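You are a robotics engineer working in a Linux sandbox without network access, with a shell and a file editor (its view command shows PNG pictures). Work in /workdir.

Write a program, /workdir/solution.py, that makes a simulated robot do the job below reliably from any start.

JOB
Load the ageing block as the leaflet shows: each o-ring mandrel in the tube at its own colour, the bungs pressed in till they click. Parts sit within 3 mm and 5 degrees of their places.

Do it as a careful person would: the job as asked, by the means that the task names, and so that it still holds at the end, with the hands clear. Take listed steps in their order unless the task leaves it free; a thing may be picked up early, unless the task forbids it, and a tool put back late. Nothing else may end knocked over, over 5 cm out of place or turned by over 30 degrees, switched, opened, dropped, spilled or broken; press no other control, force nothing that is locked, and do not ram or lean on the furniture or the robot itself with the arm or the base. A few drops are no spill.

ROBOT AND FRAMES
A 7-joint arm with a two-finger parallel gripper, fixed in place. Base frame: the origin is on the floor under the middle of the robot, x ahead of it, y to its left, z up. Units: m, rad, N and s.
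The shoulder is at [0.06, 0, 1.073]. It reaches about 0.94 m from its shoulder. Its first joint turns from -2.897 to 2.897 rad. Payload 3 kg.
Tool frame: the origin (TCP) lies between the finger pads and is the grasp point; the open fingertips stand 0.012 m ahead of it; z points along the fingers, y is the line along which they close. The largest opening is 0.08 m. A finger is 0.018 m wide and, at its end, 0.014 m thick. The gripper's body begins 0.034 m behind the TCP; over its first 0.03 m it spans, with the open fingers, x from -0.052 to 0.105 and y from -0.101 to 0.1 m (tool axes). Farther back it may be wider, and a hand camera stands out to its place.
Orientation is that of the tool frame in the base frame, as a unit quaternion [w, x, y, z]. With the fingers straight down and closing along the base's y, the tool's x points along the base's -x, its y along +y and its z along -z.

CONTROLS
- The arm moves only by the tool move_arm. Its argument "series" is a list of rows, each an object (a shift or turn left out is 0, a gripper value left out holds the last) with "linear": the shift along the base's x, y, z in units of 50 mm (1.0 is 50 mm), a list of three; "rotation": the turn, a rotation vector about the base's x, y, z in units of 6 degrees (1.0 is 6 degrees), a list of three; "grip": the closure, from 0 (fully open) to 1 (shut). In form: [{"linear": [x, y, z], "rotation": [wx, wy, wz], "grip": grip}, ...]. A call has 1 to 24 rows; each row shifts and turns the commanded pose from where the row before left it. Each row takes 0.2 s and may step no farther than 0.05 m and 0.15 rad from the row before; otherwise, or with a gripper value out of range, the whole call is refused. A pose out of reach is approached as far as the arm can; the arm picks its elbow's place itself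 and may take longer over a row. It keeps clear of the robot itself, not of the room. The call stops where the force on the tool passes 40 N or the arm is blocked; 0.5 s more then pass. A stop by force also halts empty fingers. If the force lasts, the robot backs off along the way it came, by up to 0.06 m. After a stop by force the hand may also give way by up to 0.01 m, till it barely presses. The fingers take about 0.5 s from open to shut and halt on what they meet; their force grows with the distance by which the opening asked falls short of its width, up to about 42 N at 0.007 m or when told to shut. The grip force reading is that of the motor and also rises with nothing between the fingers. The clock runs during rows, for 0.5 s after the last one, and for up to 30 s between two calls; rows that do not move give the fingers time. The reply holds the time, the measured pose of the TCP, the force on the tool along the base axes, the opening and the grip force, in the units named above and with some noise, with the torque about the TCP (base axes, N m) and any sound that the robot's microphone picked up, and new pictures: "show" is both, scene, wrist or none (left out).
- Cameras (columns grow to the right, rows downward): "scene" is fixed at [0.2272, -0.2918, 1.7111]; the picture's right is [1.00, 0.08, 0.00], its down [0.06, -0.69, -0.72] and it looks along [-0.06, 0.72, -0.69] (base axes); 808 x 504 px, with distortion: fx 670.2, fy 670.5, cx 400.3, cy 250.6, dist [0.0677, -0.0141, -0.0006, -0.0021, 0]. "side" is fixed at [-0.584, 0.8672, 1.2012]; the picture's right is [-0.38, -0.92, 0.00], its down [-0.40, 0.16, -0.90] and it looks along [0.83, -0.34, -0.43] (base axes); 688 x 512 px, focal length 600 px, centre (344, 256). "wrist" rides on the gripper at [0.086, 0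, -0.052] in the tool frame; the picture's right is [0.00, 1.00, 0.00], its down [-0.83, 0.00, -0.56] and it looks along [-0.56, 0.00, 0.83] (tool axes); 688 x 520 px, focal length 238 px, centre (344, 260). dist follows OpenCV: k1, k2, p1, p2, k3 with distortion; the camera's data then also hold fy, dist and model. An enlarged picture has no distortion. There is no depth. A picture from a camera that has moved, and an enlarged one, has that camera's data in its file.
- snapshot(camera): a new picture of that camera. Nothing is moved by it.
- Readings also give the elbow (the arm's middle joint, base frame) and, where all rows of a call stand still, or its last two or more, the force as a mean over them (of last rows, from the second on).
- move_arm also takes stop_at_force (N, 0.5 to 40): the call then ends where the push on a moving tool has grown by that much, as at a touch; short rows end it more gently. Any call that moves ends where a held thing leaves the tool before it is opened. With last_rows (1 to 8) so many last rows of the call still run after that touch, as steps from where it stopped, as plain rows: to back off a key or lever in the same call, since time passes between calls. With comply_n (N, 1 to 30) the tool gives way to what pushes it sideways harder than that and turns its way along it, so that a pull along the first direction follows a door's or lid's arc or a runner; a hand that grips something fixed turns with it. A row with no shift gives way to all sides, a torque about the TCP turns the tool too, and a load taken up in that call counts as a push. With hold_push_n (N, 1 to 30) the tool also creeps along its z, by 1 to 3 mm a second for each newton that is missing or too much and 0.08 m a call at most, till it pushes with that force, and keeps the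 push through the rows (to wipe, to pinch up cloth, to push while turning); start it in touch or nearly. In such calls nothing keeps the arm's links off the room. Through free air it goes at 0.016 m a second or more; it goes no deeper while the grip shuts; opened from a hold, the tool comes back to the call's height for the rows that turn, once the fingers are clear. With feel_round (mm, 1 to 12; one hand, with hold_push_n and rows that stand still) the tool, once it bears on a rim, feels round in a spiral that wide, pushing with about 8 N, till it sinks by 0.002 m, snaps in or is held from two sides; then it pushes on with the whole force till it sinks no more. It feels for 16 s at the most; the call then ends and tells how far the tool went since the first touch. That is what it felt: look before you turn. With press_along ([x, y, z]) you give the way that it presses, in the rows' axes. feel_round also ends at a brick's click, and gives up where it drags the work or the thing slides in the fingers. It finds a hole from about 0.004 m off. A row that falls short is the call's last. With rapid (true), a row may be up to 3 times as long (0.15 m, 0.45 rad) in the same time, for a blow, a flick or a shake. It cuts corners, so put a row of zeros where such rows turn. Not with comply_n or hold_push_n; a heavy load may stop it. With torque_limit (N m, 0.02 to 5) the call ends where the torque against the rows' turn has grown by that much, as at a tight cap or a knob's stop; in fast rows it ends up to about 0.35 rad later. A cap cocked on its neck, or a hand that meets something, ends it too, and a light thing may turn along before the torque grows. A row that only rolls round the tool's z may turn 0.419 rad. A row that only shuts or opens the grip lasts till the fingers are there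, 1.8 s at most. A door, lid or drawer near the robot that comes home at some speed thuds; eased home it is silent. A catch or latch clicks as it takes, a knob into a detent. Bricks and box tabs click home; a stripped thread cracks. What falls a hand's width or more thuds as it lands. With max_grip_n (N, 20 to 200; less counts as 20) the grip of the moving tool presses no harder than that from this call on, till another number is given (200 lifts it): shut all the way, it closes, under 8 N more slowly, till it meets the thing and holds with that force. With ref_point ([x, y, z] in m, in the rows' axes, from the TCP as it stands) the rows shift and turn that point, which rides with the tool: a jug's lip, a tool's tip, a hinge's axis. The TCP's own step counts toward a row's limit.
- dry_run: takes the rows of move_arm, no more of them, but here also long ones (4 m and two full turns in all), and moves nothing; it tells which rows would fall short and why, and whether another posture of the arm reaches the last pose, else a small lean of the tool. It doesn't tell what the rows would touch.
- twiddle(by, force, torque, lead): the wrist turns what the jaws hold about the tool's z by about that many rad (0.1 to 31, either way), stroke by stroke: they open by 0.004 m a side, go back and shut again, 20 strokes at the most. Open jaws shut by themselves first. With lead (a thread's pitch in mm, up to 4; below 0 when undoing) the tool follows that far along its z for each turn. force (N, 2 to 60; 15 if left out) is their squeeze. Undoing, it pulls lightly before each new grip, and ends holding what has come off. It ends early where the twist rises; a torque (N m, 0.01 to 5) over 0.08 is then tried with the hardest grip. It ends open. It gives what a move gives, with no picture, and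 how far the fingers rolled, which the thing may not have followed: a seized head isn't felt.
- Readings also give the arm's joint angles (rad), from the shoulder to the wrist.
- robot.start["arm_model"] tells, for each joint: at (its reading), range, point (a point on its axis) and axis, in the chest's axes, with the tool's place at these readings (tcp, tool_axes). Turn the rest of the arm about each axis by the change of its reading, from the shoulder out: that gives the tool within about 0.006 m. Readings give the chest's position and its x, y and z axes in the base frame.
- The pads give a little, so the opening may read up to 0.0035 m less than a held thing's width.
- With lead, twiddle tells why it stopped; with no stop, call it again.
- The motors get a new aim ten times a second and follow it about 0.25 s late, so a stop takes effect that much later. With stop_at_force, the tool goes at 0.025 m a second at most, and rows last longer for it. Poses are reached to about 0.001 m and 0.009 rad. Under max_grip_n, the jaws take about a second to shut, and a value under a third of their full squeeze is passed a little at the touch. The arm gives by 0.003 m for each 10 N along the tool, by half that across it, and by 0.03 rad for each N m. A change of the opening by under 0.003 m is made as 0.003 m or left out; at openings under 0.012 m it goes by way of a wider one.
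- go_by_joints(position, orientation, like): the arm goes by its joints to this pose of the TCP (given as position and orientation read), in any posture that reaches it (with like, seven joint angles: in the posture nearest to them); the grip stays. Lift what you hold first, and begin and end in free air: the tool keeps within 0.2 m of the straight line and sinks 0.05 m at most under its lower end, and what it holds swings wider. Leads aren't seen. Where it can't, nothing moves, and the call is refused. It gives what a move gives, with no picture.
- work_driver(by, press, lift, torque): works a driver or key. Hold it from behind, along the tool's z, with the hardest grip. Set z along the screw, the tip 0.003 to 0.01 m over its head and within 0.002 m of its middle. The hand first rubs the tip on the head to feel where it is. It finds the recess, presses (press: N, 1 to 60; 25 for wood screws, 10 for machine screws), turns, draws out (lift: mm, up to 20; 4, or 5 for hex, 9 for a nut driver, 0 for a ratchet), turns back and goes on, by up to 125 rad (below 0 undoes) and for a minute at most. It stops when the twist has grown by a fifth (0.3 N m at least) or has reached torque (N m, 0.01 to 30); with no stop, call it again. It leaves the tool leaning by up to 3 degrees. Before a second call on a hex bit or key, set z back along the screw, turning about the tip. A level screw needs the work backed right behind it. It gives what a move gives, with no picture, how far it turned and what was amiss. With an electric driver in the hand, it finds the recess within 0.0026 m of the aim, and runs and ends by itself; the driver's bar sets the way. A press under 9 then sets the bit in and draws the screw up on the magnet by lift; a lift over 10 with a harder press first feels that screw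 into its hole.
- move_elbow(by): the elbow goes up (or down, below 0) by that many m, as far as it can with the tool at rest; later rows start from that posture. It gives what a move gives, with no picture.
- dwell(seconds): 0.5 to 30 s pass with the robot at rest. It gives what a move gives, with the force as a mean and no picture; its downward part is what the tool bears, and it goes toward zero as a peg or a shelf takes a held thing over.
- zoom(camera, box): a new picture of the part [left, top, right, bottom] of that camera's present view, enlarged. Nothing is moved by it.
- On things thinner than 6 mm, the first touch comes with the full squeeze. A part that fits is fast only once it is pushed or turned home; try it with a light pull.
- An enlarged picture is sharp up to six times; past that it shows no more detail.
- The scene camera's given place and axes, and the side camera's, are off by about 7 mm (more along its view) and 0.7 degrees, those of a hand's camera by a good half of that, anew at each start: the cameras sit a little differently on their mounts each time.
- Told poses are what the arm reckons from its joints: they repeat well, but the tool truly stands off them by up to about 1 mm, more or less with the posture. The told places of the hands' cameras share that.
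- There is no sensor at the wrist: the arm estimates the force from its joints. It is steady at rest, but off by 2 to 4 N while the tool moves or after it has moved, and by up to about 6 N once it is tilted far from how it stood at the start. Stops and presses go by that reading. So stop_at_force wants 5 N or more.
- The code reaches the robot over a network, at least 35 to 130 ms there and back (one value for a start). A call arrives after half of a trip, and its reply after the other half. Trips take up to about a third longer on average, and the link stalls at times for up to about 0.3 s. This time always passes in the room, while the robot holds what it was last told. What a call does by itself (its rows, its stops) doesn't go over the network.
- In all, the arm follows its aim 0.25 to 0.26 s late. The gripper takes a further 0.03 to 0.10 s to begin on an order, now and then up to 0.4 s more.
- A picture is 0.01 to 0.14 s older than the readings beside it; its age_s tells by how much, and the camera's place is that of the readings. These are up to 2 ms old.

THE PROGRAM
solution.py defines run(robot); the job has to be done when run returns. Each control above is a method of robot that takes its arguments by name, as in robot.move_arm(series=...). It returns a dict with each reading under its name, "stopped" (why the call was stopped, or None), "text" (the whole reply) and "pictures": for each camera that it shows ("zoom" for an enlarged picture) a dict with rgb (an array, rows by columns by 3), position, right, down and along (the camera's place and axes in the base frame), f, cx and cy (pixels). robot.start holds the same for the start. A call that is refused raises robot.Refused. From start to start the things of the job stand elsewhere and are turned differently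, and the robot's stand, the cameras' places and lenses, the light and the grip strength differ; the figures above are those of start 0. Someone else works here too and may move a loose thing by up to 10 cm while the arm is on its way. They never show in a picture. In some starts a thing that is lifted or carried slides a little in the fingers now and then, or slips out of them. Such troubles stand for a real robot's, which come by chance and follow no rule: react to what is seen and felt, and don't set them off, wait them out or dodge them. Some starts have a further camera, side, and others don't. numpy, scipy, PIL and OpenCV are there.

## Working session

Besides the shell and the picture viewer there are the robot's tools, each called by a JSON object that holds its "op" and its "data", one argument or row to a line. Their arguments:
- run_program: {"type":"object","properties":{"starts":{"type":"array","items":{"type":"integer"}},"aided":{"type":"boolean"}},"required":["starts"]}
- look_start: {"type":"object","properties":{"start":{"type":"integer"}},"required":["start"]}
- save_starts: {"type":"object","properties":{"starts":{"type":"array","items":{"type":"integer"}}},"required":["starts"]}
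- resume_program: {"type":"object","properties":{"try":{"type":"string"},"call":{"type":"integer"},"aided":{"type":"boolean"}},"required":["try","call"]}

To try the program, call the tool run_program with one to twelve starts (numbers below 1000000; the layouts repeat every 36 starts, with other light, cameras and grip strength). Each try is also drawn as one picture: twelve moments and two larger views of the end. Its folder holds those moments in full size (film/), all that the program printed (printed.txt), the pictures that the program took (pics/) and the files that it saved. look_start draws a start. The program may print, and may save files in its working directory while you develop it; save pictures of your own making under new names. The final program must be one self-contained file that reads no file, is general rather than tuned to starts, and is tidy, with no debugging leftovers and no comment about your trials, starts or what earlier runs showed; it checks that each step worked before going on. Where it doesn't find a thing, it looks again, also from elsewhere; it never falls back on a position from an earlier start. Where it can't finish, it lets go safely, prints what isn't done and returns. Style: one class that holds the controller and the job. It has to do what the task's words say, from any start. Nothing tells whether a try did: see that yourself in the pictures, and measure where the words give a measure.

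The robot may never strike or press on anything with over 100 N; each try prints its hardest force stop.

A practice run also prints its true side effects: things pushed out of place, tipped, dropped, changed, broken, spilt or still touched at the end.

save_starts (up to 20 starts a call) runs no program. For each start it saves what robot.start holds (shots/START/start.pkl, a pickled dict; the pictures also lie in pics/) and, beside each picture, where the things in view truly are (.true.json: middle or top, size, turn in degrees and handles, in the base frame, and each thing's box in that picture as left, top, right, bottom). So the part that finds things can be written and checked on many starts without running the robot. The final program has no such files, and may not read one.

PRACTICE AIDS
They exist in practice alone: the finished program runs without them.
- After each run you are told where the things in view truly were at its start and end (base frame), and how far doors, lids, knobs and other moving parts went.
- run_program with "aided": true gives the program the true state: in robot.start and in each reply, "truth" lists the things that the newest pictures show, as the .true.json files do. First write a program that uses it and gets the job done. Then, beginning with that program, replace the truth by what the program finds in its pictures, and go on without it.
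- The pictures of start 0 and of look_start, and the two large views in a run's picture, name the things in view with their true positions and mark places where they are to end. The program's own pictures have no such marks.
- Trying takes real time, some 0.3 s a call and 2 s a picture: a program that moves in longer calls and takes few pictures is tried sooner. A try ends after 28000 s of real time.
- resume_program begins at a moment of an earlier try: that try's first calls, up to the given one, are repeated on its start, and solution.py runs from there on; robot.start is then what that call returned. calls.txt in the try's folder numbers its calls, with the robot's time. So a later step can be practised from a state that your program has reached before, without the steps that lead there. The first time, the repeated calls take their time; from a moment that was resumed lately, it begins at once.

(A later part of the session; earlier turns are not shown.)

```bash
cd /workdir && cat src/45_partfit.py src/50_spot.py
```

```text
def make_part(kind, pose, colour=None):
    """`station` is set once the part is in the block."""
    return Record(kind=kind, colour=colour, pose=pose, station=None, score=0.0)


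def lowest_point(kind, tilt):
    """How far a part that is tilted so far reaches over its foot's middle; negative for under it."""
    return min(height * np.cos(tilt) - radius * abs(np.sin(tilt)) for radius, height, _ in KINDS[kind].profile) * MM


def rest_pose(kind, point, tilt, yaw):
    """The pose of a part that rests on a level top with its middle over a point, tilted towards yaw."""
    pose = make_pose([0, 0, 0], UP * yaw) @ make_pose([0, 0, 0], [0, tilt, 0])
    pose[:3, 3] = point - pose[:3, 2] * [1, 1, 0] * KINDS[kind].length / 2 - UP * lowest_point(kind, tilt)
    return pose


def part_box(kind, pose):
    radius = KINDS[kind].radius
    return make_box(pose, [[-radius, -radius, 0.0]], [[radius, radius, KINDS[kind].length]])


def axis_point(part, height):
    return apply(part.pose, [0, 0, height])


def middle_of(part):
    return axis_point(part, KINDS[part.kind].length / 2)


def top_of(part):
    return axis_point(part, KINDS[part.kind].length)


def tilt_of(pose):
    return np.arccos(np.clip(pose[2, 2], -1, 1))


def is_lying(pose):
    return abs(pose[2, 2]) < 0.8


def yaw_of(pose):
    return np.arctan2(-pose[0, 1], pose[1, 1])


@functools.cache
def section(kind):
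    """A part's cross-section as a mask, by height and radius in steps of 0.1 mm, slightly shrunk."""
    corners = np.array([corner[:2] for corner in KINDS[kind].profile]) * 10 + [0, 10]
    mask = cv2.fillPoly(np.zeros((900, 200), np.uint8), [np.round(corners).astype(np.int32)], 1)
    return cv2.erode(mask, np.ones((5, 5), np.uint8)).astype(bool)


def meets_part(kind, points, rays):
    """Which rays, from points in the part's frame, run into the part."""
    ways = points[:, None] + unit(rays)[:, None] * np.geomspace(0.6 * MM, 50 * MM, 40)[:, None]
    rows = np.clip(ways[..., 2] * 1e4 + 10.5, 0, 899).astype(int)
    columns = np.clip(np.hypot(ways[..., 0], ways[..., 1]) * 1e4 + 0.5, 0, 199).astype(int)
    return section(kind)[rows, columns].any(1)


def part_edges(part, eye):
    """The edges of a part that show from an eye given in the part's frame."""
    profile = KINDS[part.kind].profile
    corners = np.array([corner[:2] for corner in profile]) * MM
    tints = [np.array(TINTS[part.colour if corner[2] == "own" else corner[2]]) for corner in profile]
    runs = unit(np.diff(corners, axis=0))
    distance, towards = np.hypot(*eye[:2]) + 1e-9, np.arctan2(eye[1], eye[0])
    grazing = corners[:-1, 0] * runs[:, 1] + (eye[2] - corners[:-1, 1]) * runs[:, 0]
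    outlines, creases = [], []

    def swept(section_points, radial):
        return radial * section_points[..., :1] + UP * section_points[..., 1:]

    for index, run in enumerate(runs):
        length = np.linalg.norm(corners[index + 1] - corners[index])
        if abs(grazing[index]) < abs(run[1]) * distance and length > 2 * MM and run[1] > 0:
            shares = np.linspace(0.08, 0.92, int(length / (1.5 * MM)) + 1)[:, None]
            for side in (-1, 1):
                radial = heading(towards + side * np.arccos(grazing[index] / (run[1] * distance)))
                points = swept(corners[index] + shares * length * run, radial)
                outlines.append(make_edges(points, swept(run, radial), radial, unit(tints[index]), 1.0))
        if index == 0:
            continue
        angles = np.linspace(-np.pi, np.pi, max(int(corners[index, 0] / (0.22 * MM)), 28), endpoint=False)
        radial = heading(towards + angles)
        points, along = swept(corners[index], radial), np.cross(UP, radial)
        before, after = (runs[i, 1] * distance * np.cos(angles) > grazing[i] for i in (index - 1, index))
        bend = runs[index - 1, 0] * run[1] - runs[index - 1, 1] * run[0]
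        rim = make_edges(points, along, swept(run, radial), unit(tints[index - 1] - tints[index]), 1.0)
        if rim.tint.any() or bend > 0.6:
            creases.append(some_edges(rim, before & after))
        if rim.tint.any() and part.kind == "tube":
            creases.append(some_edges(make_edges(points, along, UP, np.zeros(3), 0.5), ~before & ~after))
        if bend > 0:
            for facing, outward, tint in ((before & ~after, runs[index - 1], tints[index - 1]),
                                          (after & ~before, -run, tints[index])):
                outlines.append(some_edges(make_edges(points, along, swept(outward, radial), unit(tint), 1.0), facing))
    outline = join_edges(outlines)
    outline.tint[meets_part(part.kind, outline.points, outline.points - eye)] = 0
    edges = join_edges([outline] + creases)
    if part.kind == "tube":
        return edges
    return some_edges(edges, ~meets_part(part.kind, edges.points, eye - edges.points))


def with_gleam(edges, eye, up):
    """A lying pipe's sides hardly show, but a bright stripe runs along it; eye and up are in its own frame."""
    middle = np.arctan2(*(unit(eye[:2]) + up[:2])[::-1])
    heights = np.arange(3, 61, 1.5) * MM
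    radii = np.where(np.abs(heights - 22.5 * MM) < 5.5 * MM, 7 * MM, 4 * MM)
    stripe = [make_edges(np.outer(radii, heading(middle + side * GLEAM * DEG)) + np.outer(heights, UP), UP,
                         heading(middle + side * 90 * DEG), -unit(TINTS["black"]), 1.0) for side in (-1, 1)]
    edges.weight = np.where(np.abs(edges.along[:, 2]) > 0.5, SIDEW, CROSSW)
    return join_edges([edges, *stripe])


GLEAM, SIDEW, CROSSW = 22, 0.2, 1.0


def shown_edges(part, pose, eye):
    """The edges of a part at a pose that show from an eye given in the part's frame."""
    edges = part_edges(part, eye)
    return with_gleam(edges, eye, pose[2, :3]) if part.kind == "pipe" and is_lying(pose) else edges


def visible_edges(view, part, pose, floor=0.0, squash=1.0):
    """A part's edges in a view, leaving out those under the height `floor` or behind the hand.

    `squash` is the share of its width that the fingers leave it.
    """
    across = pose[:3, :3].T @ view.tool[:3, 1]
    shape = np.eye(3) - (1 - squash) * np.outer(across, across)
    edges = shown_edges(part, pose, np.linalg.solve(shape, apply(np.linalg.inv(pose), view.eye)))
    edges.points, edges.along = edges.points @ shape, edges.along @ shape
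    return unhidden(view, edges, pose, floor)


def fit_resting(view, part, reach, floor=0.0, rise=0.3 * MM, lean=0.2 * DEG):
    """A part's pose near where it is believed to be; `rise` and `lean` are the doubts about it."""
    lying = is_lying(part.pose)
    freedoms = [*LEVEL_FREEDOMS, shift_along(UP, rise), turn_about(part.pose[:3, 1], lean + 2 * DEG * lying),
                turn_about(UP, 5 * DEG) if lying else turn_about(part.pose[:3, 0], lean)]
    step = max(0.8 * MM, pixel_size(view, middle_of(part)) * 1.5)
    turns = span(2.5 * reach / KINDS[part.kind].length * lying, 3 * step / KINDS[part.kind].length)
    sweep = lattice(span(reach, step), span(reach, step), span(rise // MM * MM, 1 * MM), [0], [0], turns)
    return fit_pose(view, lambda pose: visible_edges(view, part, pose, floor), part.pose, sweep, np.array(freedoms), step)


def fit_in_space(views, part, floor):
    """Refines a part's pose on several views at once, and notes their support as its score."""
    freedoms = [*LEVEL_FREEDOMS]
    if is_lying(part.pose):
        freedoms += [shift_along(UP, 3 * MM), turn_about(part.pose[:3, 1], 5 * DEG), turn_about(UP, 5 * DEG)]
    for reach in (2.5 * MM, 1.2 * MM):
        sightings = [(view, visible_edges(view, part, part.pose, floor)) for view in views]
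        sightings = [(view, edges) for view, edges in sightings if len(edges.points) >= 20]
        if len(sightings) < 2:
            part.score = 0.0
            return
        part.pose = snap_to_edges(sightings, part.pose, middle_of(part), np.array(freedoms), reach)
    part.score = np.median([edge_support(view, edges, part.pose[None], 0.25 * MM)[0] for view, edges in sightings])


def fit_seated(view, part, block, rise=0.3 * MM):
    """The pose of a part in the block, from what shows of it over the thing that it sits in."""
    floor = block[2, 3] + (0.0 if part.kind == "mandrel" else KINDS[part.kind].entry)
    return fit_resting(view, part, 2.5 * MM, floor, rise, 0.5 * DEG)


def fit_held(view, part, grip, across, along, swing):
    """The pose of a part in the fingers, near the pose `grip` in the tool frame.

    The pads leave it free in their plane: to shift across and along its axis, and to swing, by up to these amounts.
    """
    pose = view.tool @ grip
    x, y, z = pose[:3, :3].T
    twists = np.array([shift_along(x, 1.0), shift_along(z, 1.0), turn_about(y, 1.0)])
    sweep = lattice(span(across, 1 * MM), span(along, 1 * MM), span(swing, 2 * MM / KINDS[part.kind].length)) @ twists
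    doubts = np.minimum([[across], [along / 4], [swing / 4]], [[2 * MM], [2 * MM], [3 * DEG]])
    freedoms = np.array([*twists * doubts, shift_along(y, 0.5 * MM), turn_about(x, 0.3 * DEG)])
    return best_fit(fit_pose(view, functools.partial(visible_edges, view, part, squash=squash), pose, sweep, freedoms)
                    for squash in (1.0, BUNG_SQUASH)[: 1 + (part.kind == "bung")])


def between_pads(grip):
    """A part's pose in the tool frame once the pads have squared and centred it."""
    axis = unit(grip[:3, 2] * [1, 0, 1])
    return make_pose(grip[:3, 3] * [1, 0, 1], np.column_stack([np.cross([0, 1, 0], axis), [0, 1, 0], axis]))


def follow_grip(view, part, grip):
    """The held part's pose in the tool frame, which was `grip`; a slide counts only if it fits clearly better."""
    fits = [fit_held(view, part, grip, 3 * MM, 0.4 * MM, 1 * DEG)]
    for slide, doubt in ((4 * MM, 0.0), (14 * MM, 0.03)):
        pose, support = fit_held(view, part, grip, slide, slide, slide * 2 * DEG / MM)
        fits.append((pose, support - SURE[part.kind].slid - doubt))
    return np.linalg.inv(view.tool) @ best_fit(fits)[0]


def plumb(tool, grip, foot):
    """The tool's pose, turned no more than needed, that has the held part upright with its foot at a point."""
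    return make_pose(foot, UP * yaw_of(tool @ grip)) @ np.linalg.inv(grip)


def block_box(pose):
    return make_box(pose, BLOCK_SIZE * [-0.5, -0.5, -1], BLOCK_SIZE * [0.5, 0.5, 0])


def leaflet_box(x, y, yaw, bench):
    """The leaflet's face, by the middle of its lower edge and the way it looks."""
    pose = make_pose([x, y, bench], UP * yaw) @ make_pose([0, 0, 0], [0, -LEAFLET_LEAN, 0])
    return make_box(pose, [-3 * MM, -LEAFLET_WIDTH / 2, 0], [0, LEAFLET_WIDTH / 2, LEAFLET_LENGTH])


def holder_box(name, pose):
    half = HOLDER_WIDTHS[name] / 2
    return make_box(pose, [-half, -half, 0], [half, half, HOLDER_HEIGHT])


def box_distance(box, points):
    local = apply(np.linalg.inv(box.pose), points)
    return np.linalg.norm(local - np.clip(local, box.low, box.high), axis=-1)


def open_pixels(view, boxes):
    """A mask of the picture: one where neither the hand nor one of the boxes shows."""
    height, width = view.log.shape[:2]
    pixels = lattice(np.arange(0, height, 4), np.arange(0, width, 4))[:, ::-1] + 1.5
    ends = view.eye + np.c_[(pixels - view.centre) / view.focal, np.ones(len(pixels))] @ view.axes
    covered = hidden_by_hand(view, ends)
    for box in boxes:
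        covered |= hidden_by(view, box, ends)
    mask = (~covered).reshape(-1, (width + 3) // 4).astype(np.float32)
    return cv2.resize(mask, None, fx=4, fy=4)[:height, :width]


def bench_colour(views, block):
    """The colour of the bench: the palest and bluest of what lies round the block."""
    points = apply(block, lattice(span(0.2, 0.01), span(0.12, 0.01), [-BLOCK_SIZE[2]]))
    colours = []
    for view in views:
        pixels = project(view, points)
        colours.append(sample(view.log, pixels)[sample(open_pixels(view, [block_box(block)]), pixels) > 0.99])
    colours = np.concatenate(colours)
    paleness = colours @ SHADE_AXES.T @ [1, -3, -3]
    return np.median(colours[paleness > np.percentile(paleness, 60)], axis=0)


def shade_map(view, bench, name):
    """How much each pixel is of the named shade, from 0 to 1."""
    middle, spread = (np.array(values, np.float32) for values in SHADES[name])
    off = ((cv2.GaussianBlur(view.log, (0, 0), 0.8) - bench) @ SHADE_AXES.T - middle) / spread
    return 1 / (1 + np.einsum("...c,...c", off, off) ** 2 / 2)


def spot_leaflet(views, bench, block):
    """The leaflet's face, found by the step from card to anything else along its outline."""
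    height = block[2, 3] - BLOCK_SIZE[2]
    masks = [open_pixels(view, [block_box(block)]) for view in views]
    layers = [np.dstack([shade_map(view, bench, "card") * mask, mask]) for view, mask in zip(views, masks)]
    across, upward = np.linspace(-0.47, 0.47, 10) * LEAFLET_WIDTH, np.linspace(0.05, 0.95, 6) * LEAFLET_LENGTH
    sides = [(lattice([0], across, [0]), -UP), (lattice([0], across, [LEAFLET_LENGTH]), UP)]
    sides += [(lattice([0], [side * LEAFLET_WIDTH / 2], upward), [0, side, 0]) for side in (-1, 1)]
    best = np.array([*block[:2, 3] + heading(bearing(block[:3, 3]))[:2] * 0.1, bearing(block[:3, 3]) + np.pi])
    for reach, step, swing in ((0.3, 20 * MM, 75 * DEG), (24 * MM, 6 * MM, 9 * DEG), (6 * MM, 2 * MM, 2 * DEG)):
        border = [np.vstack([points + side * 0.8 * step * np.array(out) for points, out in sides]) for side in (-1, 1)]
        places = lattice(span(reach, step), span(reach, step), [0])
        scores = {}
        for yaw in best[2] + span(swing, step / 0.2):
            points = apply(leaflet_box(*best[:2], yaw, height).pose, np.array(border)) + places[:, None, None]
            steps = 0
            for view, layer in zip(views, layers):
                inside, outside = sample(layer, project(view, points)).transpose(1, 0, 2, 3)
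                steps = steps + (inside[..., 0] * outside[..., 1] - outside[..., 0] * inside[..., 1]).mean(1) / len(views)
            scores[(*best[:2] + places[steps.argmax(), :2], yaw)] = steps.max()
        best = np.array(max(scores, key=scores.get))
    return leaflet_box(*best, height)


def make_chart(views, bench, middle, reach, height, boxes):
    """Views of the bench, to be laid over one another on a grid; what the boxes hide doesn't count."""
    steps = span(reach, CELL)
    return Record(views=views, bench=bench, cells=lattice(steps, steps, [0]).reshape(len(steps), -1, 3)
                  + [*middle[:2], height], masks=[open_pixels(view, boxes) for view in views])


def agreement(chart, name, heights):
    """For each cell, how well all views show a shade at these heights over it."""
    total, weight = 0.0, 1e-6
    for view, mask in zip(chart.views, chart.masks):
        layer = np.dstack([np.log(shade_map(view, chart.bench, name) + 0.3) * mask, mask])
        for height in heights:
            values = sample(layer, project(view, chart.cells + UP * height))
            total, weight = total + values[..., 0], weight + values[..., 1]
    return (np.exp(total / weight) - 0.3) * ramp(weight / len(heights), 0.2, 0.8)


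def stands_out(level, distance, radius, rim):
    """A map's mean where `distance` is under the radius, less its mean in a rim round that."""
    inside, around = distance <= radius, (distance > radius + CELL) & (distance <= radius + CELL + rim)
    return cv2.filter2D(level.astype(np.float32), -1, inside / inside.sum() - around / around.sum())


def confirm(views, edges_in, pose, pivot, sweep):
    """The twist of a pose that the edges in all views bear out best: (pose, edge support)."""
    poses = shifted(pose, pivot, sweep)
    total, weight = 0.0, 1e-6
    for view in views:
        edges = edges_in(view)
        if len(edges.points) >= 10:
            share = edges.weight.sum() / np.linalg.norm(pivot - view.eye) ** 2
            sparse = some_edges(edges, slice(None, None, len(edges.points) // 120 + 1))
            total, weight = total + share * edge_support(view, sparse, poses, 1 * MM), weight + share
    support = np.broadcast_to(total / weight, len(poses))
    return poses[support.argmax()], support.max()


def confirm_part(views, part, reach, floor=0.0):
    """Moves a part to where the views show it best, and notes their support as its score."""
    turns = span(12 * DEG * is_lying(part.pose), 4 * DEG)
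    sweep = lattice(span(reach, 1.5 * MM), span(reach, 1.5 * MM), [0], [0], [0], turns)
    part.pose, part.score = confirm(views, lambda view: visible_edges(view, part, part.pose, floor), part.pose,
                                    middle_of(part), sweep)
    return part


def spot_standing(chart, kind, colour):
    """The upright parts of a kind that the views suggest by their shade, each with its edge support."""
    model = KINDS[kind]
    level = agreement(chart, colour or model.shade, model.body)
    score = stands_out(level, np.hypot(*np.meshgrid(span(0.04, CELL), span(0.04, CELL))), model.core, 9 * MM)
    parts = [make_part(kind, make_pose(chart.cells[i, j]), colour) for i, j in peaks(score, 0.07, 5)[:14]]
    return [confirm_part(chart.views, part, 21 * MM if kind == "tube" else 9 * MM) for part in parts]


def spot_fallen(chart, kind, colour, is_free):
    """The fallen parts of a kind that the views suggest at points that are free, each with its edge support."""
    model = KINDS[kind]
    level = agreement(chart, colour or model.shade, [model.radius])
    x, y = np.meshgrid(span(0.07, CELL), span(0.07, CELL), indexing="ij")
    yaws, half = np.arange(0, 180, 10) * DEG, max(model.length / 2 - model.core, 0)
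    scores = np.array([stands_out(level, np.hypot(np.maximum(np.abs(x * np.cos(yaw) + y * np.sin(yaw)) - half, 0),
                                                  y * np.cos(yaw) - x * np.sin(yaw)), model.core, 9 * MM) for yaw in yaws])
    parts = []
    for i, j in [cell for cell in peaks(scores.max(0), 0.05, 6)[:40] if is_free(chart.cells[tuple(cell)])][:5]:
        turns = yaws[scores[:, i, j].argmax()] + np.arange(0, 360, 180 if half else 24) * DEG
        for tilt in model.falls:
            for yaw in turns[: 1 if tilt == 180 else None]:
                part = make_part(kind, rest_pose(kind, chart.cells[i, j], tilt * DEG, yaw), colour)
                parts.append(confirm_part(chart.views, part, 12 * MM if half else 6 * MM))
    return parts


def scan_lying(chart, kind, colour, is_free):
    """The lying parts of a kind that their outlines in a small chart's first view suggest, each with its support."""
    view, point = chart.views[0], chart.cells.mean((0, 1))
    steps, yaws = span(np.ptp(chart.cells[..., 0]) / 2, 2 * MM), np.arange(0, 360, 6) * DEG
    sweep, supports = lattice(steps, steps, *[[0.0]] * 4), []
    for yaw in yaws:
        pose = rest_pose(kind, point, 90 * DEG, yaw)
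        edges = shown_edges(make_part(kind, pose, colour), pose, apply(np.linalg.inv(pose), point + UP * OVERHEAD))
        sparse = some_edges(edges, slice(None, None, len(edges.points) // 60 + 1))
        supports.append(edge_support(view, sparse, shifted(pose, point, sweep), 1 * MM))
    places, best = point + sweep[:, :3], np.argmax(supports, axis=0)
    score = np.max(supports, axis=0) * sample(chart.masks[0], project(view, places + UP * KINDS[kind].radius))
    found = [i * len(steps) + j for i, j in peaks(score.reshape(len(steps), -1), 0.15, 4)]
    poses = [rest_pose(kind, places[index], KINDS[kind].falls[0] * DEG, yaws[best[index]] + turn)
             for index in [index for index in found if is_free(places[index])][:8] for turn in (0, np.pi)]
    return [confirm_part(chart.views, make_part(kind, pose, colour), 9 * MM) for pose in poses]


def leaning(views, part, level):
    """A lying part as it would be with one end or the other propped up, each with its edge support."""
    point = np.array([*middle_of(part)[:2], level])
    poses = [rest_pose(part.kind, point, tilt * DEG, yaw_of(part.pose) + turn)
             for tilt in (55, 67, 79, 101, 113, 125) for turn in (0, np.pi)]
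    return [confirm_part(views, make_part(part.kind, pose, part.colour), 12 * MM) for pose in poses]


def holder_edges(name):
    """The border of a holder's top, and the holes of the rack."""
    holes = lattice(*[[-RACK_PITCH / 2, RACK_PITCH / 2]] * 2, [HOLDER_HEIGHT]) if name == "rack" else []
    return join_edges([rectangle_edges(UP * HOLDER_HEIGHT, [HOLDER_WIDTHS[name]] * 2, 14, np.zeros(3), 1.0)]
                      + [hole_edges(middle, 16 * MM, 12, 1.0) for middle in holes])


def spot_holder(chart, name, former, may_stand):
    """A square holder, where it was before or at a point where it may stand; or None."""
    level = agreement(chart, "slate", [HOLDER_HEIGHT])
    x, y = np.meshgrid(span(0.1, CELL), span(0.1, CELL), indexing="ij")
    yaws = np.arange(0, 90, 5) * DEG
    distances = [np.maximum(np.abs(x * np.cos(yaw) + y * np.sin(yaw)), np.abs(y * np.cos(yaw) - x * np.sin(yaw)))
                 for yaw in yaws]
    scores = np.array([stands_out(level, distance, HOLDER_WIDTHS[name] / 2, 12 * MM) for distance in distances])
    cells = [(i, j) for i, j in peaks(scores.max(0), 0.1, 8) if may_stand(chart.cells[i, j])][:8]
    starts = [make_pose(chart.cells[i, j], UP * yaws[scores[:, i, j].argmax()]) for i, j in cells]
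    edges = holder_edges(name)
    sweep = lattice(span(12 * MM, 2 * MM), span(12 * MM, 2 * MM), [0], [0], [0], span(12 * DEG, 3 * DEG))
    fits = [confirm(chart.views, functools.partial(unhidden, edges=edges, pose=start), start, start[:3, 3], sweep)
            for start in starts + ([former.pose] if former else [])]
    pose, support = best_fit(fits + [(None, 0.45)])
    return None if pose is None else holder_box(name, pose)
```

```bash
cd /workdir && cat src/55_plan.py && sed -n 1,330p src/60_ctrl.py
```

```text
def box_points(box, step, margin=0.0):
    """Points all over a box that is grown by a margin."""
    low, high = box.low - margin, box.high + margin
    points = lattice(*[np.linspace(a, b, int(np.ceil((b - a) / step)) + 1) for a, b in zip(low, high)])
    return apply(box.pose, points[(np.isclose(points, low) | np.isclose(points, high)).any(1)])


@functools.cache
def hull_points(kind):
    """Points all round a part, in its own frame."""
    length = KINDS[kind].length
    rings = [[[0.0, 0.0, length]]]
    for height in np.linspace(0, length, int(length / (6 * MM)) + 2):
        row = round(height * 1e4) + 10
        radius = section(kind)[max(row - 25, 0): row + 25].any(0).nonzero()[0].max() * 1e-4 + 0.3 * MM
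        rings.append(heading(np.arange(12) * 30 * DEG) * radius + UP * height)
    return np.concatenate(rings)


def height_over(box, floor):
    """How far boxes stay over a level."""
    middles = apply(box.pose, (box.low + box.high) / 2)
    return (middles[:, 2] - (box.high - box.low) / 2 @ np.abs(box.pose[2, :3])).min() - floor


def clearance(box, points):
    """How far boxes stay from the points, up to 30 mm; negative with one inside."""
    local = apply(np.linalg.inv(box.pose), points)
    local = local[((local > box.low.min(0) - 0.03) & (local < box.high.max(0) + 0.03)).all(1)][:, None]
    return np.maximum(box.low - local, local - box.high).max(-1).min(initial=0.03)


def stretch(tool):
    """How far the wrist is from the shoulder."""
    offset = apply(tool, [0, 0, -WRIST_BEHIND]) - SHOULDER
    return np.hypot(offset @ tool[:3, 2], np.linalg.norm(np.cross(offset, tool[:3, 2])) - WRIST_ASIDE)


def wrist_turn(tool):
    """How far the camera is turned from the robot's side, within the range of the last joint."""
    return wrap(yaw_of(tool) - bearing(tool[:3, 3]) - np.mean(WRIST_RANGE)) + np.mean(WRIST_RANGE)


def facing(position, turn=0.0, lean=0.0):
    """The tool's pose at a position, with the camera turned that far from the robot's side."""
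    return make_pose(position, tool_axes(bearing(position) + np.pi + turn, lean))


def pose_cost(tool, opening, obstacles, floor):
    """How awkward a pose is for the arm; infinite where it can't be reached or the hand doesn't fit."""
    turn = wrist_turn(tool)
    if not (WRIST_RANGE[0] < turn < WRIST_RANGE[1] and stretch(tool) < WRIST_REACH and tool[2, 2] < -0.45):
        return np.inf
    hand = hand_box(tool, opening)
    room = clearance(hand, obstacles)
    if min(room, height_over(hand, floor)) < 1 * MM:
        return np.inf
    return (6 * ramp(room, 12 * MM, 0) ** 2 + (turn / (150 * DEG)) ** 2 + 8 * (1 + tool[2, 2])
            + 1.5 * ramp(stretch(tool), WRIST_REACH - 0.04, WRIST_REACH))


def cheapest(options):
    """Those of the options, each beginning with its cost, that can be had at all, cheapest first."""
    return sorted((option for option in options if option[0] < np.inf), key=lambda option: option[0])


def off_floor(tool, floor):
    """The tool's pose, raised as far as needed for the fingertips to clear a level."""
    return raised(tool, max(0.0, 1.5 * MM - height_over(tip_box(tool, 0.0), floor)))


def grasps(part, lean, floor, tight=False):
    """The tool's poses that have a part's top end between the pads, with the tool leaning so far.

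    In a tight place the fingers may also take a lying part elsewhere, less deep, askew and rolled about it.
    """
    model, axis, lying = KINDS[part.kind], part.pose[:3, 2], is_lying(part.pose)
    ways = [(15 * MM if tilt_of(part.pose) > 135 * DEG else model.hold, 0.0, 0.0, 0.0)]
    if tight and lying:
        ways = lattice(np.linspace(model.length + 3 * MM, 3 * MM, 7), np.array([0, 5, 9]) * MM,
                       np.array([0, 15, -15]) * DEG, np.array([0, 20, -20]) * DEG)
    tools = []
    for (hold, shallow, skew, roll), yaw in itertools.product(ways, np.arange(0, 360, 180 if lying else 10) * DEG):
        axes = Rotation.from_rotvec(axis * roll).as_matrix() @ tool_axes(yaw_of(part.pose) + yaw + skew, lean)
        tips = np.abs(axis @ axes) @ [FINGER_WIDTH / 2, 0, FINGERTIP]
        tool = make_pose(axis_point(part, hold - FINGERTIP + tips) - axes[:, 2] * shallow, axes)
        tools.append(tool if shallow else off_floor(tool, floor))
    return tools


def width_between(tool, points):
    """How far the fingers have to be open to pass over the points of a part."""
    local = np.abs(apply(np.linalg.inv(tool), points) + [0, 0, FINGERTIP])
    return 2 * local[(local[:, 0] < FINGER_WIDTH / 2 + 1 * MM) & (local[:, 2] < 2 * FINGERTIP), 1].max(initial=0.0)


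def line(start, goal, step):
    """Poses along the straight way between two poses that are turned alike, or nearly."""
    shift, turn = goal[:3, 3] - start[:3, 3], Rotation.from_matrix(goal[:3, :3] @ start[:3, :3].T).as_rotvec()
    count = int(max(np.linalg.norm(shift) / step, np.linalg.norm(turn) / ROW_TURN)) + 1
    return list(shifted(start, start[:3, 3], np.arange(1, count + 1)[:, None] / count * np.r_[shift, turn]))


def arc(start, goal, step):
    """Poses along a way that swings round the robot and keeps the last joint within its range."""
    ends = np.array([[*polar(pose[:3, 3])[::-1], pose[2, 3], wrist_turn(pose)] for pose in (start, goal)])
    leans = [Rotation.from_matrix(facing(pose[:3, 3], wrist_turn(pose))[:3, :3].T @ pose[:3, :3]).as_rotvec()
             for pose in (start, goal)]
    change = ends[1] - ends[0]
    length = np.linalg.norm(change[:3] * [1, ends[:, 0].max(), 1])
    turn = np.hypot(change[1] + change[3], np.linalg.norm(leans[1] - leans[0]))
    poses = []
    for share in np.linspace(0, 1, int(max(length / step, turn / ROW_TURN)) + 2)[1:]:
        radius, angle, height, turn = ends[0] + share * change
        position = SHOULDER * [1, 1, 0] + heading(angle) * radius + UP * height
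        poses.append(facing(position, turn) @ make_pose([0, 0, 0], leans[0] + share * (leans[1] - leans[0])))
    return poses


def rows_along(start, poses):
    """The rows of move_arm that lead through the poses."""
    return [{"linear": ((pose[:3, 3] - last[:3, 3]) / (50 * MM)).tolist(),
             "rotation": (Rotation.from_matrix(pose[:3, :3] @ last[:3, :3].T).as_rotvec() / (6 * DEG)).tolist()}
            for last, pose in zip([start] + poses, poses)]


class BlockLoader:
    """Drives the arm and does the job. A step that goes wrong raises RuntimeError and is tried anew."""

    def __init__(self, robot):
        self.robot = robot
        self.snapped = False
        self.note(robot.start)
        self.camera_axes = make_view(robot.start["pictures"]["wrist"]).axes @ self.tool[:3, :3]
        self.mount = np.zeros(6)
        self.bench, self.bench_colour = USUAL_BENCH_HEIGHT, None
        self.block = self.leaflet = None
        self.holders, self.parts, self.bench_spots = {}, [], None
        self.held = self.grip = self.lost_at = None
        self.leads, self.dead_ends, self.doubted = [], [], []
        self.clicked = set()

    # Moving

    def note(self, reply):
        """Takes over the readings of a reply."""
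        w, x, y, z = reply["orientation"]
        self.tool = make_pose(reply["position"], Rotation.from_quat([x, y, z, w]).as_matrix())
        self.opening, self.force, self.joints = reply["grip_width"], np.array(reply["force"]), reply["joint angles"]
        self.snapped |= any(sound in str(reply.get("heard")) for sound in ("snap", "click"))
        return reply

    def follow(self, poses, opening=None, from_row=0, **options):
        """Takes the tool through the poses; returns why it was stopped, if it was."""
        rows = rows_along(self.tool, poses)
        if opening is not None:
            rows[from_row]["grip"] = 1 - opening / FULL_OPENING
        for first in range(0, len(rows), 24):
            stopped = self.note(self.robot.move_arm(series=rows[first: first + 24], **options))["stopped"]
            if self.held and ("left the tool" in str(stopped) or self.opening < 0.5 * KINDS[self.held.kind].width):
                kind, self.held, self.lost_at = self.held.kind, None, self.tool[:3, 3]
                raise RuntimeError(f"the {kind} slipped out of the fingers")
            if stopped:
                return stopped
        return None

    def glide(self, poses, opening=None, from_row=0):
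        """Moves through free air and comes to rest."""
        stopped = self.follow(poses + poses[-1:] * 2, opening, from_row)
        if stopped:
            raise RuntimeError(stopped)

    def settle(self, goal):
        """Goes straight to a nearby pose, and corrects what the arm falls short by."""
        for _ in range(3):
            self.glide(line(self.tool, goal, 10 * MM))
            if np.linalg.norm((self.tool - goal)[:2, 3]) < 0.6 * MM:
                break
        if np.linalg.norm((self.tool - goal)[:3, 3]) > 6 * MM:
            raise RuntimeError("the arm fell short")

    def rise(self, height):
        self.glide(line(self.tool, raised(self.tool, height), 12 * MM))

    def lower(self, depth, step):
        """Goes straight down till the tool touches something; returns whether it did."""
        return bool(self.follow(line(self.tool, raised(self.tool, -depth), step), stop_at_force=8))

    def push(self, force):
        """Pushes down till something clicks or the force is reached, easing off any sideways load; then unloads."""
        start, at_rest, sent = self.tool, self.force, np.zeros(3)
        while not self.snapped and self.force[2] < force and sent[2] > -40 * MM:
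            shift = ((start - self.tool)[:3, 3] + (self.force - at_rest) * 0.3 * MM) * [1, 1, 0] - UP * 2.5 * MM
            sent += shift
            if self.follow(line(self.tool, make_pose(shift) @ self.tool, 1.5 * MM)):
                return
        self.glide(line(self.tool, make_pose((self.tool - start)[:3, 3] - sent) @ self.tool, 5 * MM))

    def set_fingers(self, opening):
        self.follow([self.tool], opening)

    def obstacles(self, without=()):
        """Points on everything that is known to stand on the bench."""
        groups = [np.zeros((0, 3))]
        if self.leaflet:
            groups += [box_points(self.leaflet, 15 * MM, 5 * MM), box_points(block_box(self.block), 9 * MM)]
        groups += [box_points(holder, 9 * MM, 1 * MM) for holder in self.holders.values()]
        groups += [apply(part.pose, hull_points(part.kind)) for part in self.parts
                   if not any(part is other for other in without)]
        return np.concatenate(groups)

    def travel(self, goal, opening=None):
        """Goes up, across at the least height at which the way is clear, and down to the goal."""
        obstacles, opening = self.obstacles(), None if self.held else opening

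        def is_clear(tool):
            boxes = [hand_box(tool, max(self.opening, opening or 0))]
            boxes += [part_box(self.held.kind, tool @ self.grip)] if self.held else []
            return all(min(clearance(box, obstacles), height_over(box, self.bench)) > 12 * MM for box in boxes)

        for height in max(self.tool[2, 3], goal[2, 3]) + np.arange(0, 0.4, 0.015):
            start, end = (raised(pose, height - pose[2, 3]) for pose in (self.tool, goal))
            if all(map(is_clear, arc(start, end, 10 * MM))):
                break
        rise = line(self.tool, start, 25 * MM) + [start]
        self.glide(rise + arc(start, end, ROW_SHIFT) + [end] + line(end, goal, 25 * MM), opening, len(rise))
        if abs(self.joints[2]) > 0.35 and abs(self.joints[1]) > 0.2:
            self.note(self.robot.move_elbow(by=0.1))

    def can_reach(self, poses):
        """Whether the arm can go to these poses, one after the other."""
        way = []
        for start, goal in zip([self.tool] + poses, poses):
            way += arc(start, goal, 0.15)[::-1][::6][::-1]
        return "every row is in reach" in self.robot.dry_run(series=rows_along(self.tool, way)[:24])["text"]

    # Looking

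    def view_of(self, picture):
        view = hand_view(picture, self.tool, self.opening, self.mount)
        if self.held and self.held.kind != "tube":
            view.screens = [part_box(self.held.kind, self.tool @ self.grip)]
        return view

    def look(self):
        return self.view_of(self.robot.snapshot(camera="wrist")["pictures"]["wrist"])

    def zoom(self, middle, radius):
        """An enlarged picture of what lies within a radius of a point."""
        picture = self.robot.start["pictures"]["wrist"]
        local = self.camera_axes @ (apply(np.linalg.inv(self.tool), middle) - CAMERA_MOUNT - self.mount[:3])
        size, scale = np.array(picture["rgb"].shape[1::-1]), picture["f"] / max(local[2], 0.02)
        half = min(scale * radius, size[1] / 2)
        pixel = np.clip([picture["cx"], picture["cy"]] + scale * local[:2], half, size - half)
        reply = self.robot.zoom(camera="wrist", box=[int(round(edge)) for edge in (*pixel - half, *pixel + half)])
        return self.view_of(reply["pictures"]["zoom"])

    def go_over(self, angle, radius):
        """Takes the hand high over the bench, to a bearing and distance from the shoulder."""
        position = SHOULDER * [1, 1, 0] + heading(angle) * np.clip(radius, 0.34, 0.74) + UP * (self.bench + OVERHEAD)
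        self.travel(facing(position), FULL_OPENING)

    def look_from(self, angle, radius):
        self.go_over(angle, radius)
        return self.look()

    def circle(self, point):
        """Takes the camera round a point over the block, close by; yields at each stop."""
        obstacles = self.obstacles()
        for turn in np.array([0, 65, -65]) * DEG:
            goals = [facing(point + UP * height, turn, lean * DEG) for height in (0.11, 0.15, 0.2) for lean in (5, 25)]
            goal = next((goal for goal in goals if pose_cost(goal, FULL_OPENING, obstacles, self.bench) < np.inf), None)
            if goal is not None:
                self.travel(goal, FULL_OPENING)
                yield

    def find_block(self, use_hints):
        """Looks for the block where the fixed cameras suggest it, then all round the robot."""
        top = self.bench + BLOCK_SIZE[2]
        hints = [spot_block(make_view(picture), top) for picture in self.robot.start["pictures"].values()]
        places = [polar(pose[:3, 3]) for likeness, pose in sorted(hints, key=lambda hint: -hint[0])
                  if use_hints and likeness > 0.5]
        places += [(angle * DEG, 0.55) for angle in (0, 45, 90, -45, -90)]
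        for place in places:
            likeness, pose = spot_block(self.look_from(*place), top)
            if likeness > 0.6:
                self.block = pose
                return
        raise RuntimeError("the block is nowhere to be seen")

    def tour(self, swing):
        """Views of the bench from a near and a far arc."""
        angle, radius = polar(self.block[:3, 3])
        near, far = np.clip(radius - 0.2, 0.36, 0.44), radius + 0.03
        side = 1 if bearing(self.tool[:3, 3]) > angle else -1
        return [self.look_from(angle + side * share * swing, distance)
                for distance, share in ((near, 1), (near, 0), (near, -1), (far, -0.8), (far, 0), (far, 0.8))]

    def calibrate_camera(self):
        """Measures the block from several sides, and with that how the camera sits on the hand."""
        middle, outward = self.block[:3, 3], heading(bearing(self.block[:3, 3]))
        views, poses = [], []
        for turn, lean, back, height in ((0, 0, 30, 170), (70, 0, 50, 150), (0, 25, 80, 150), (-70, 0, 50, 150),
                                         (0, -15, 30, 140)):
            goal = facing(middle - outward * back * MM + UP * height * MM, turn * DEG, lean * DEG)
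            if pose_cost(goal, FULL_OPENING, self.obstacles(), self.bench) < np.inf:
                self.travel(goal)
                view = self.zoom(middle, 0.105)
                pose, support = fit_block(view, self.block, 16 * MM, loose=True)
                if support > 0.6:
                    views.append(view)
                    poses.append(pose)
        if len(views) < 3:
            raise RuntimeError("the block can't be measured")
        mount, block = calibrate(views, poses)
        if min(edge_support(view, unhidden(view, block_edges(), block), block[None], 0.25 * MM)[0] for view in views) < 0.6:
            raise RuntimeError("the views of the block don't agree")
        self.mount, self.block, self.bench = mount, block, block[2, 3] - BLOCK_SIZE[2]

    def loaded(self, kind=None, station=None):
        return [part for part in self.parts if part.station is not None
                and kind in (None, part.kind) and station in (None, part.station)]

    def block_bounds(self):
        """A box round the block with all that is in it."""
        box = block_box(self.block)
        box.high[2] = max([top_of(part)[2] - self.block[2, 3] for part in self.loaded()], default=0.0)
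        return box

    def fit_loaded_block(self, view, pose, reach):
        """The block's pose near a given one, from what the parts in it leave to be seen."""
        move = pose @ np.linalg.inv(self.block)
        screens = [part_box(part.kind, move @ part.pose) for part in self.loaded() if part.kind != "tube"]
        view = Record(**{**vars(view), "screens": view.screens + screens})
        return fit_block(view, pose, reach, [station for station in range(4) if not self.loaded("tube", station)])

    def measure_block(self, view):
        """Follows the block, with what is in it, if it has been moved; returns whether the view shows it."""
        pose, support = self.fit_loaded_block(view, self.block, 4 * MM)
        if support < 0.55:
            likeness, spotted = spot_block(view, self.block[2, 3])
            if likeness > 0.4:
                pose, support = self.fit_loaded_block(view, spotted, 10 * MM)
        if support < 0.55:
            return False
        for part in self.loaded():
            part.pose = pose @ np.linalg.inv(self.block) @ part.pose
        self.block = pose
        return True

    def read_bench(self, views):
        """Finds the leaflet, the holders and the standing parts in the views; notes leads to the other parts."""
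        views = sorted(views, key=lambda view: np.linalg.norm(view.eye - self.block[:3, 3]))
        further = (self.look() for _ in self.circle(self.block[:3, 3] + UP * 0.06))
        if not any(map(self.measure_block, itertools.chain(views, further))):
            raise RuntimeError("the block is no longer to be seen")
        self.leaflet = spot_leaflet(views, self.bench_colour, self.block)
        chart = make_chart(views, self.bench_colour, self.block[:3, 3], 0.6, self.bench, [self.block_bounds(), self.leaflet])
        loose, self.parts = [part for part in self.parts if part.station is None], self.loaded()
        self.find_holders(chart)
        standing = [part for sort in self.missing() for part in self.spot_upright(chart, *sort)]
        standing += [confirm_part(views, part, 3 * MM) for part in loose if tilt_of(part.pose) > 10 * DEG]
        self.adopt(part for part in standing if part.score > SURE[part.kind].afar and not self.is_dead_end(middle_of(part)))
        fallen = [part for sort in self.missing() for part in spot_fallen(chart, *sort, self.is_free)]
        self.leads = sorted(standing + fallen, key=lambda part: -part.score / SURE[part.kind].close)

    def find_holders(self, chart):
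        former, self.holders = self.holders, {}

        def may_stand(point):
            return self.is_in_area(point) and all(box_distance(box, point) > 25 * MM for box in self.holders.values())

        for name in HOLDER_WIDTHS:
            holder = spot_holder(chart, name, former.get(name), may_stand) or former.get(name)
            if holder:
                self.holders[name] = holder

    def search(self):
        """Looks closely at the best leads, round where a part was lost and at the block, till no part is missing."""
        leads = (middle_of(lead) for lead in self.leads if (lead.kind, lead.colour) in self.missing()
                 and self.is_free(middle_of(lead)) and not self.is_dead_end(middle_of(lead)))
        lost = [] if self.lost_at is None else [self.lost_at]
        around = [point + heading(angle * DEG) * 0.13 for point in lost for angle in (0, 90, 180, 270)]
        for place in itertools.chain(lost, itertools.islice(leads, 3), around, [self.block[:3, 3]]):
            if not self.missing():
                break
            self.dead_ends = [other for other in self.dead_ends if np.linalg.norm((other - place)[:2]) > 50 * MM]
            if not self.inspect(np.array([*place[:2], self.bench])):
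                self.dead_ends.append(place)

    def is_dead_end(self, point):
        return any(np.linalg.norm((point - other)[:2]) < 25 * MM for other in self.dead_ends)

    def inspect(self, point):
        """Looks for missing parts in enlarged pictures of the bench round a point; returns whether it found one."""
        views, count, (angle, radius) = [], len(self.parts), polar(point)
        for aside, ahead in ((0.0, 0.06), (0.16, -0.04), (0.0, -0.14), (-0.16, -0.04)):
            self.go_over(angle + aside / radius, radius + ahead)
            views.append(self.zoom(point + UP * 20 * MM, 0.115))
        for sort in self.missing():
            self.adopt(part for part in self.spot_closely(views, point, *sort) if part.score > SURE[part.kind].found)
        return len(self.parts) > count

    def spot_closely(self, views, point, kind, colour):
        """The parts of a sort that close views suggest: upright, lying or leaning, on the bench or on top of things."""
        spot_lying = scan_lying if kind == "pipe" else spot_fallen
        for view in views:
            view.screens = view.screens + [block_box(self.block)]
        chart = make_chart(views, self.bench_colour, point, 0.12, self.bench, [self.leaflet, self.block_bounds()])
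        parts = self.spot_upright(chart, kind, colour) + spot_lying(chart, kind, colour, self.is_free)
        lying = sorted((part for part in parts if is_lying(part.pose)), key=lambda part: -part.score)
        for box in [block_box(self.block), *self.holders.values()]:
            for part in [part for part in lying if box_distance(box, middle_of(part)) < KINDS[kind].length / 2][:4:2]:
                parts += leaning(views, part, self.bench)
            if box_distance(box, point) < 0.12:
                chart = make_chart(views, self.bench_colour, point, 0.12, apply(box.pose, box.high)[2], [self.leaflet])
                parts += spot_lying(chart, kind, colour, lambda cell: box_distance(box, cell) < 1 * MM)
                parts += [part for part in spot_standing(chart, kind, colour) if box_distance(box, part.pose[:3, 3]) < 1 * MM]
        parts = sorted((part for part in parts if self.is_free(middle_of(part))), key=lambda part: -part.score)[:12]
        for part in parts:
            fit_in_space(views, part, self.floor_of(part))
        return parts

    def missing(self):
        """The sorts, each a kind and a colour, of which not all parts are known."""
        known = [(part.kind, part.colour) for part in self.parts + [self.held] * bool(self.held)]
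        sorts = [(kind, colour) for kind in KINDS for colour in (STATIONS if kind == "mandrel" else [None])]
        return [sort for sort in sorts if known.count(sort) < (1 if sort[1] else 4)]

    def spot_upright(self, chart, kind, colour):
        """The upright parts of a sort that a chart's views suggest. A pipe stands nowhere but in the stand."""
        if kind != "pipe":
            parts = spot_standing(chart, kind, colour)
            for part in filter(self.floor_of, parts):
                part.pose[2, 3] = self.bench + RACK_FLOOR
            return parts
        feet = lattice(*[[-PIPE_PITCH / 2, PIPE_PITCH / 2]] * 2, [5 * MM])
        return [confirm_part(chart.views, make_part(kind, make_pose(foot)), 4.5 * MM, self.bench + HOLDER_HEIGHT)
                for foot in (apply(self.holders["stand"].pose, feet) if "stand" in self.holders else [])]

    def is_in_area(self, point):
        """Whether a point lies on the part of the bench where the work is; nothing is known of the room beyond."""
        spots, margin = (self.block[None, :3, 3], 0.5) if self.bench_spots is None else (self.bench_spots, 0.2)
        return np.linalg.norm((spots - point)[:, :2], axis=1).min() < margin

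    def is_free(self, point):
        """Whether a point is in the work area, and no known part, the block or the leaflet is there."""
        return (self.is_in_area(point) and stretch(facing(point)) < WRIST_REACH + 0.17
                and min(box_distance(box, point) for box in (block_box(self.block), self.leaflet)) > 3 * MM
                and all(box_distance(part_box(part.kind, part.pose), point).min() > 3 * MM for part in self.parts))

    def adopt(self, candidates):
        """Adds the best of the candidates to the known parts, as long as such parts are missing."""
        for part in sorted(candidates, key=lambda part: -part.score):
            if (part.kind, part.colour) in self.missing() and self.is_free(middle_of(part)):
                self.parts.append(part)
```

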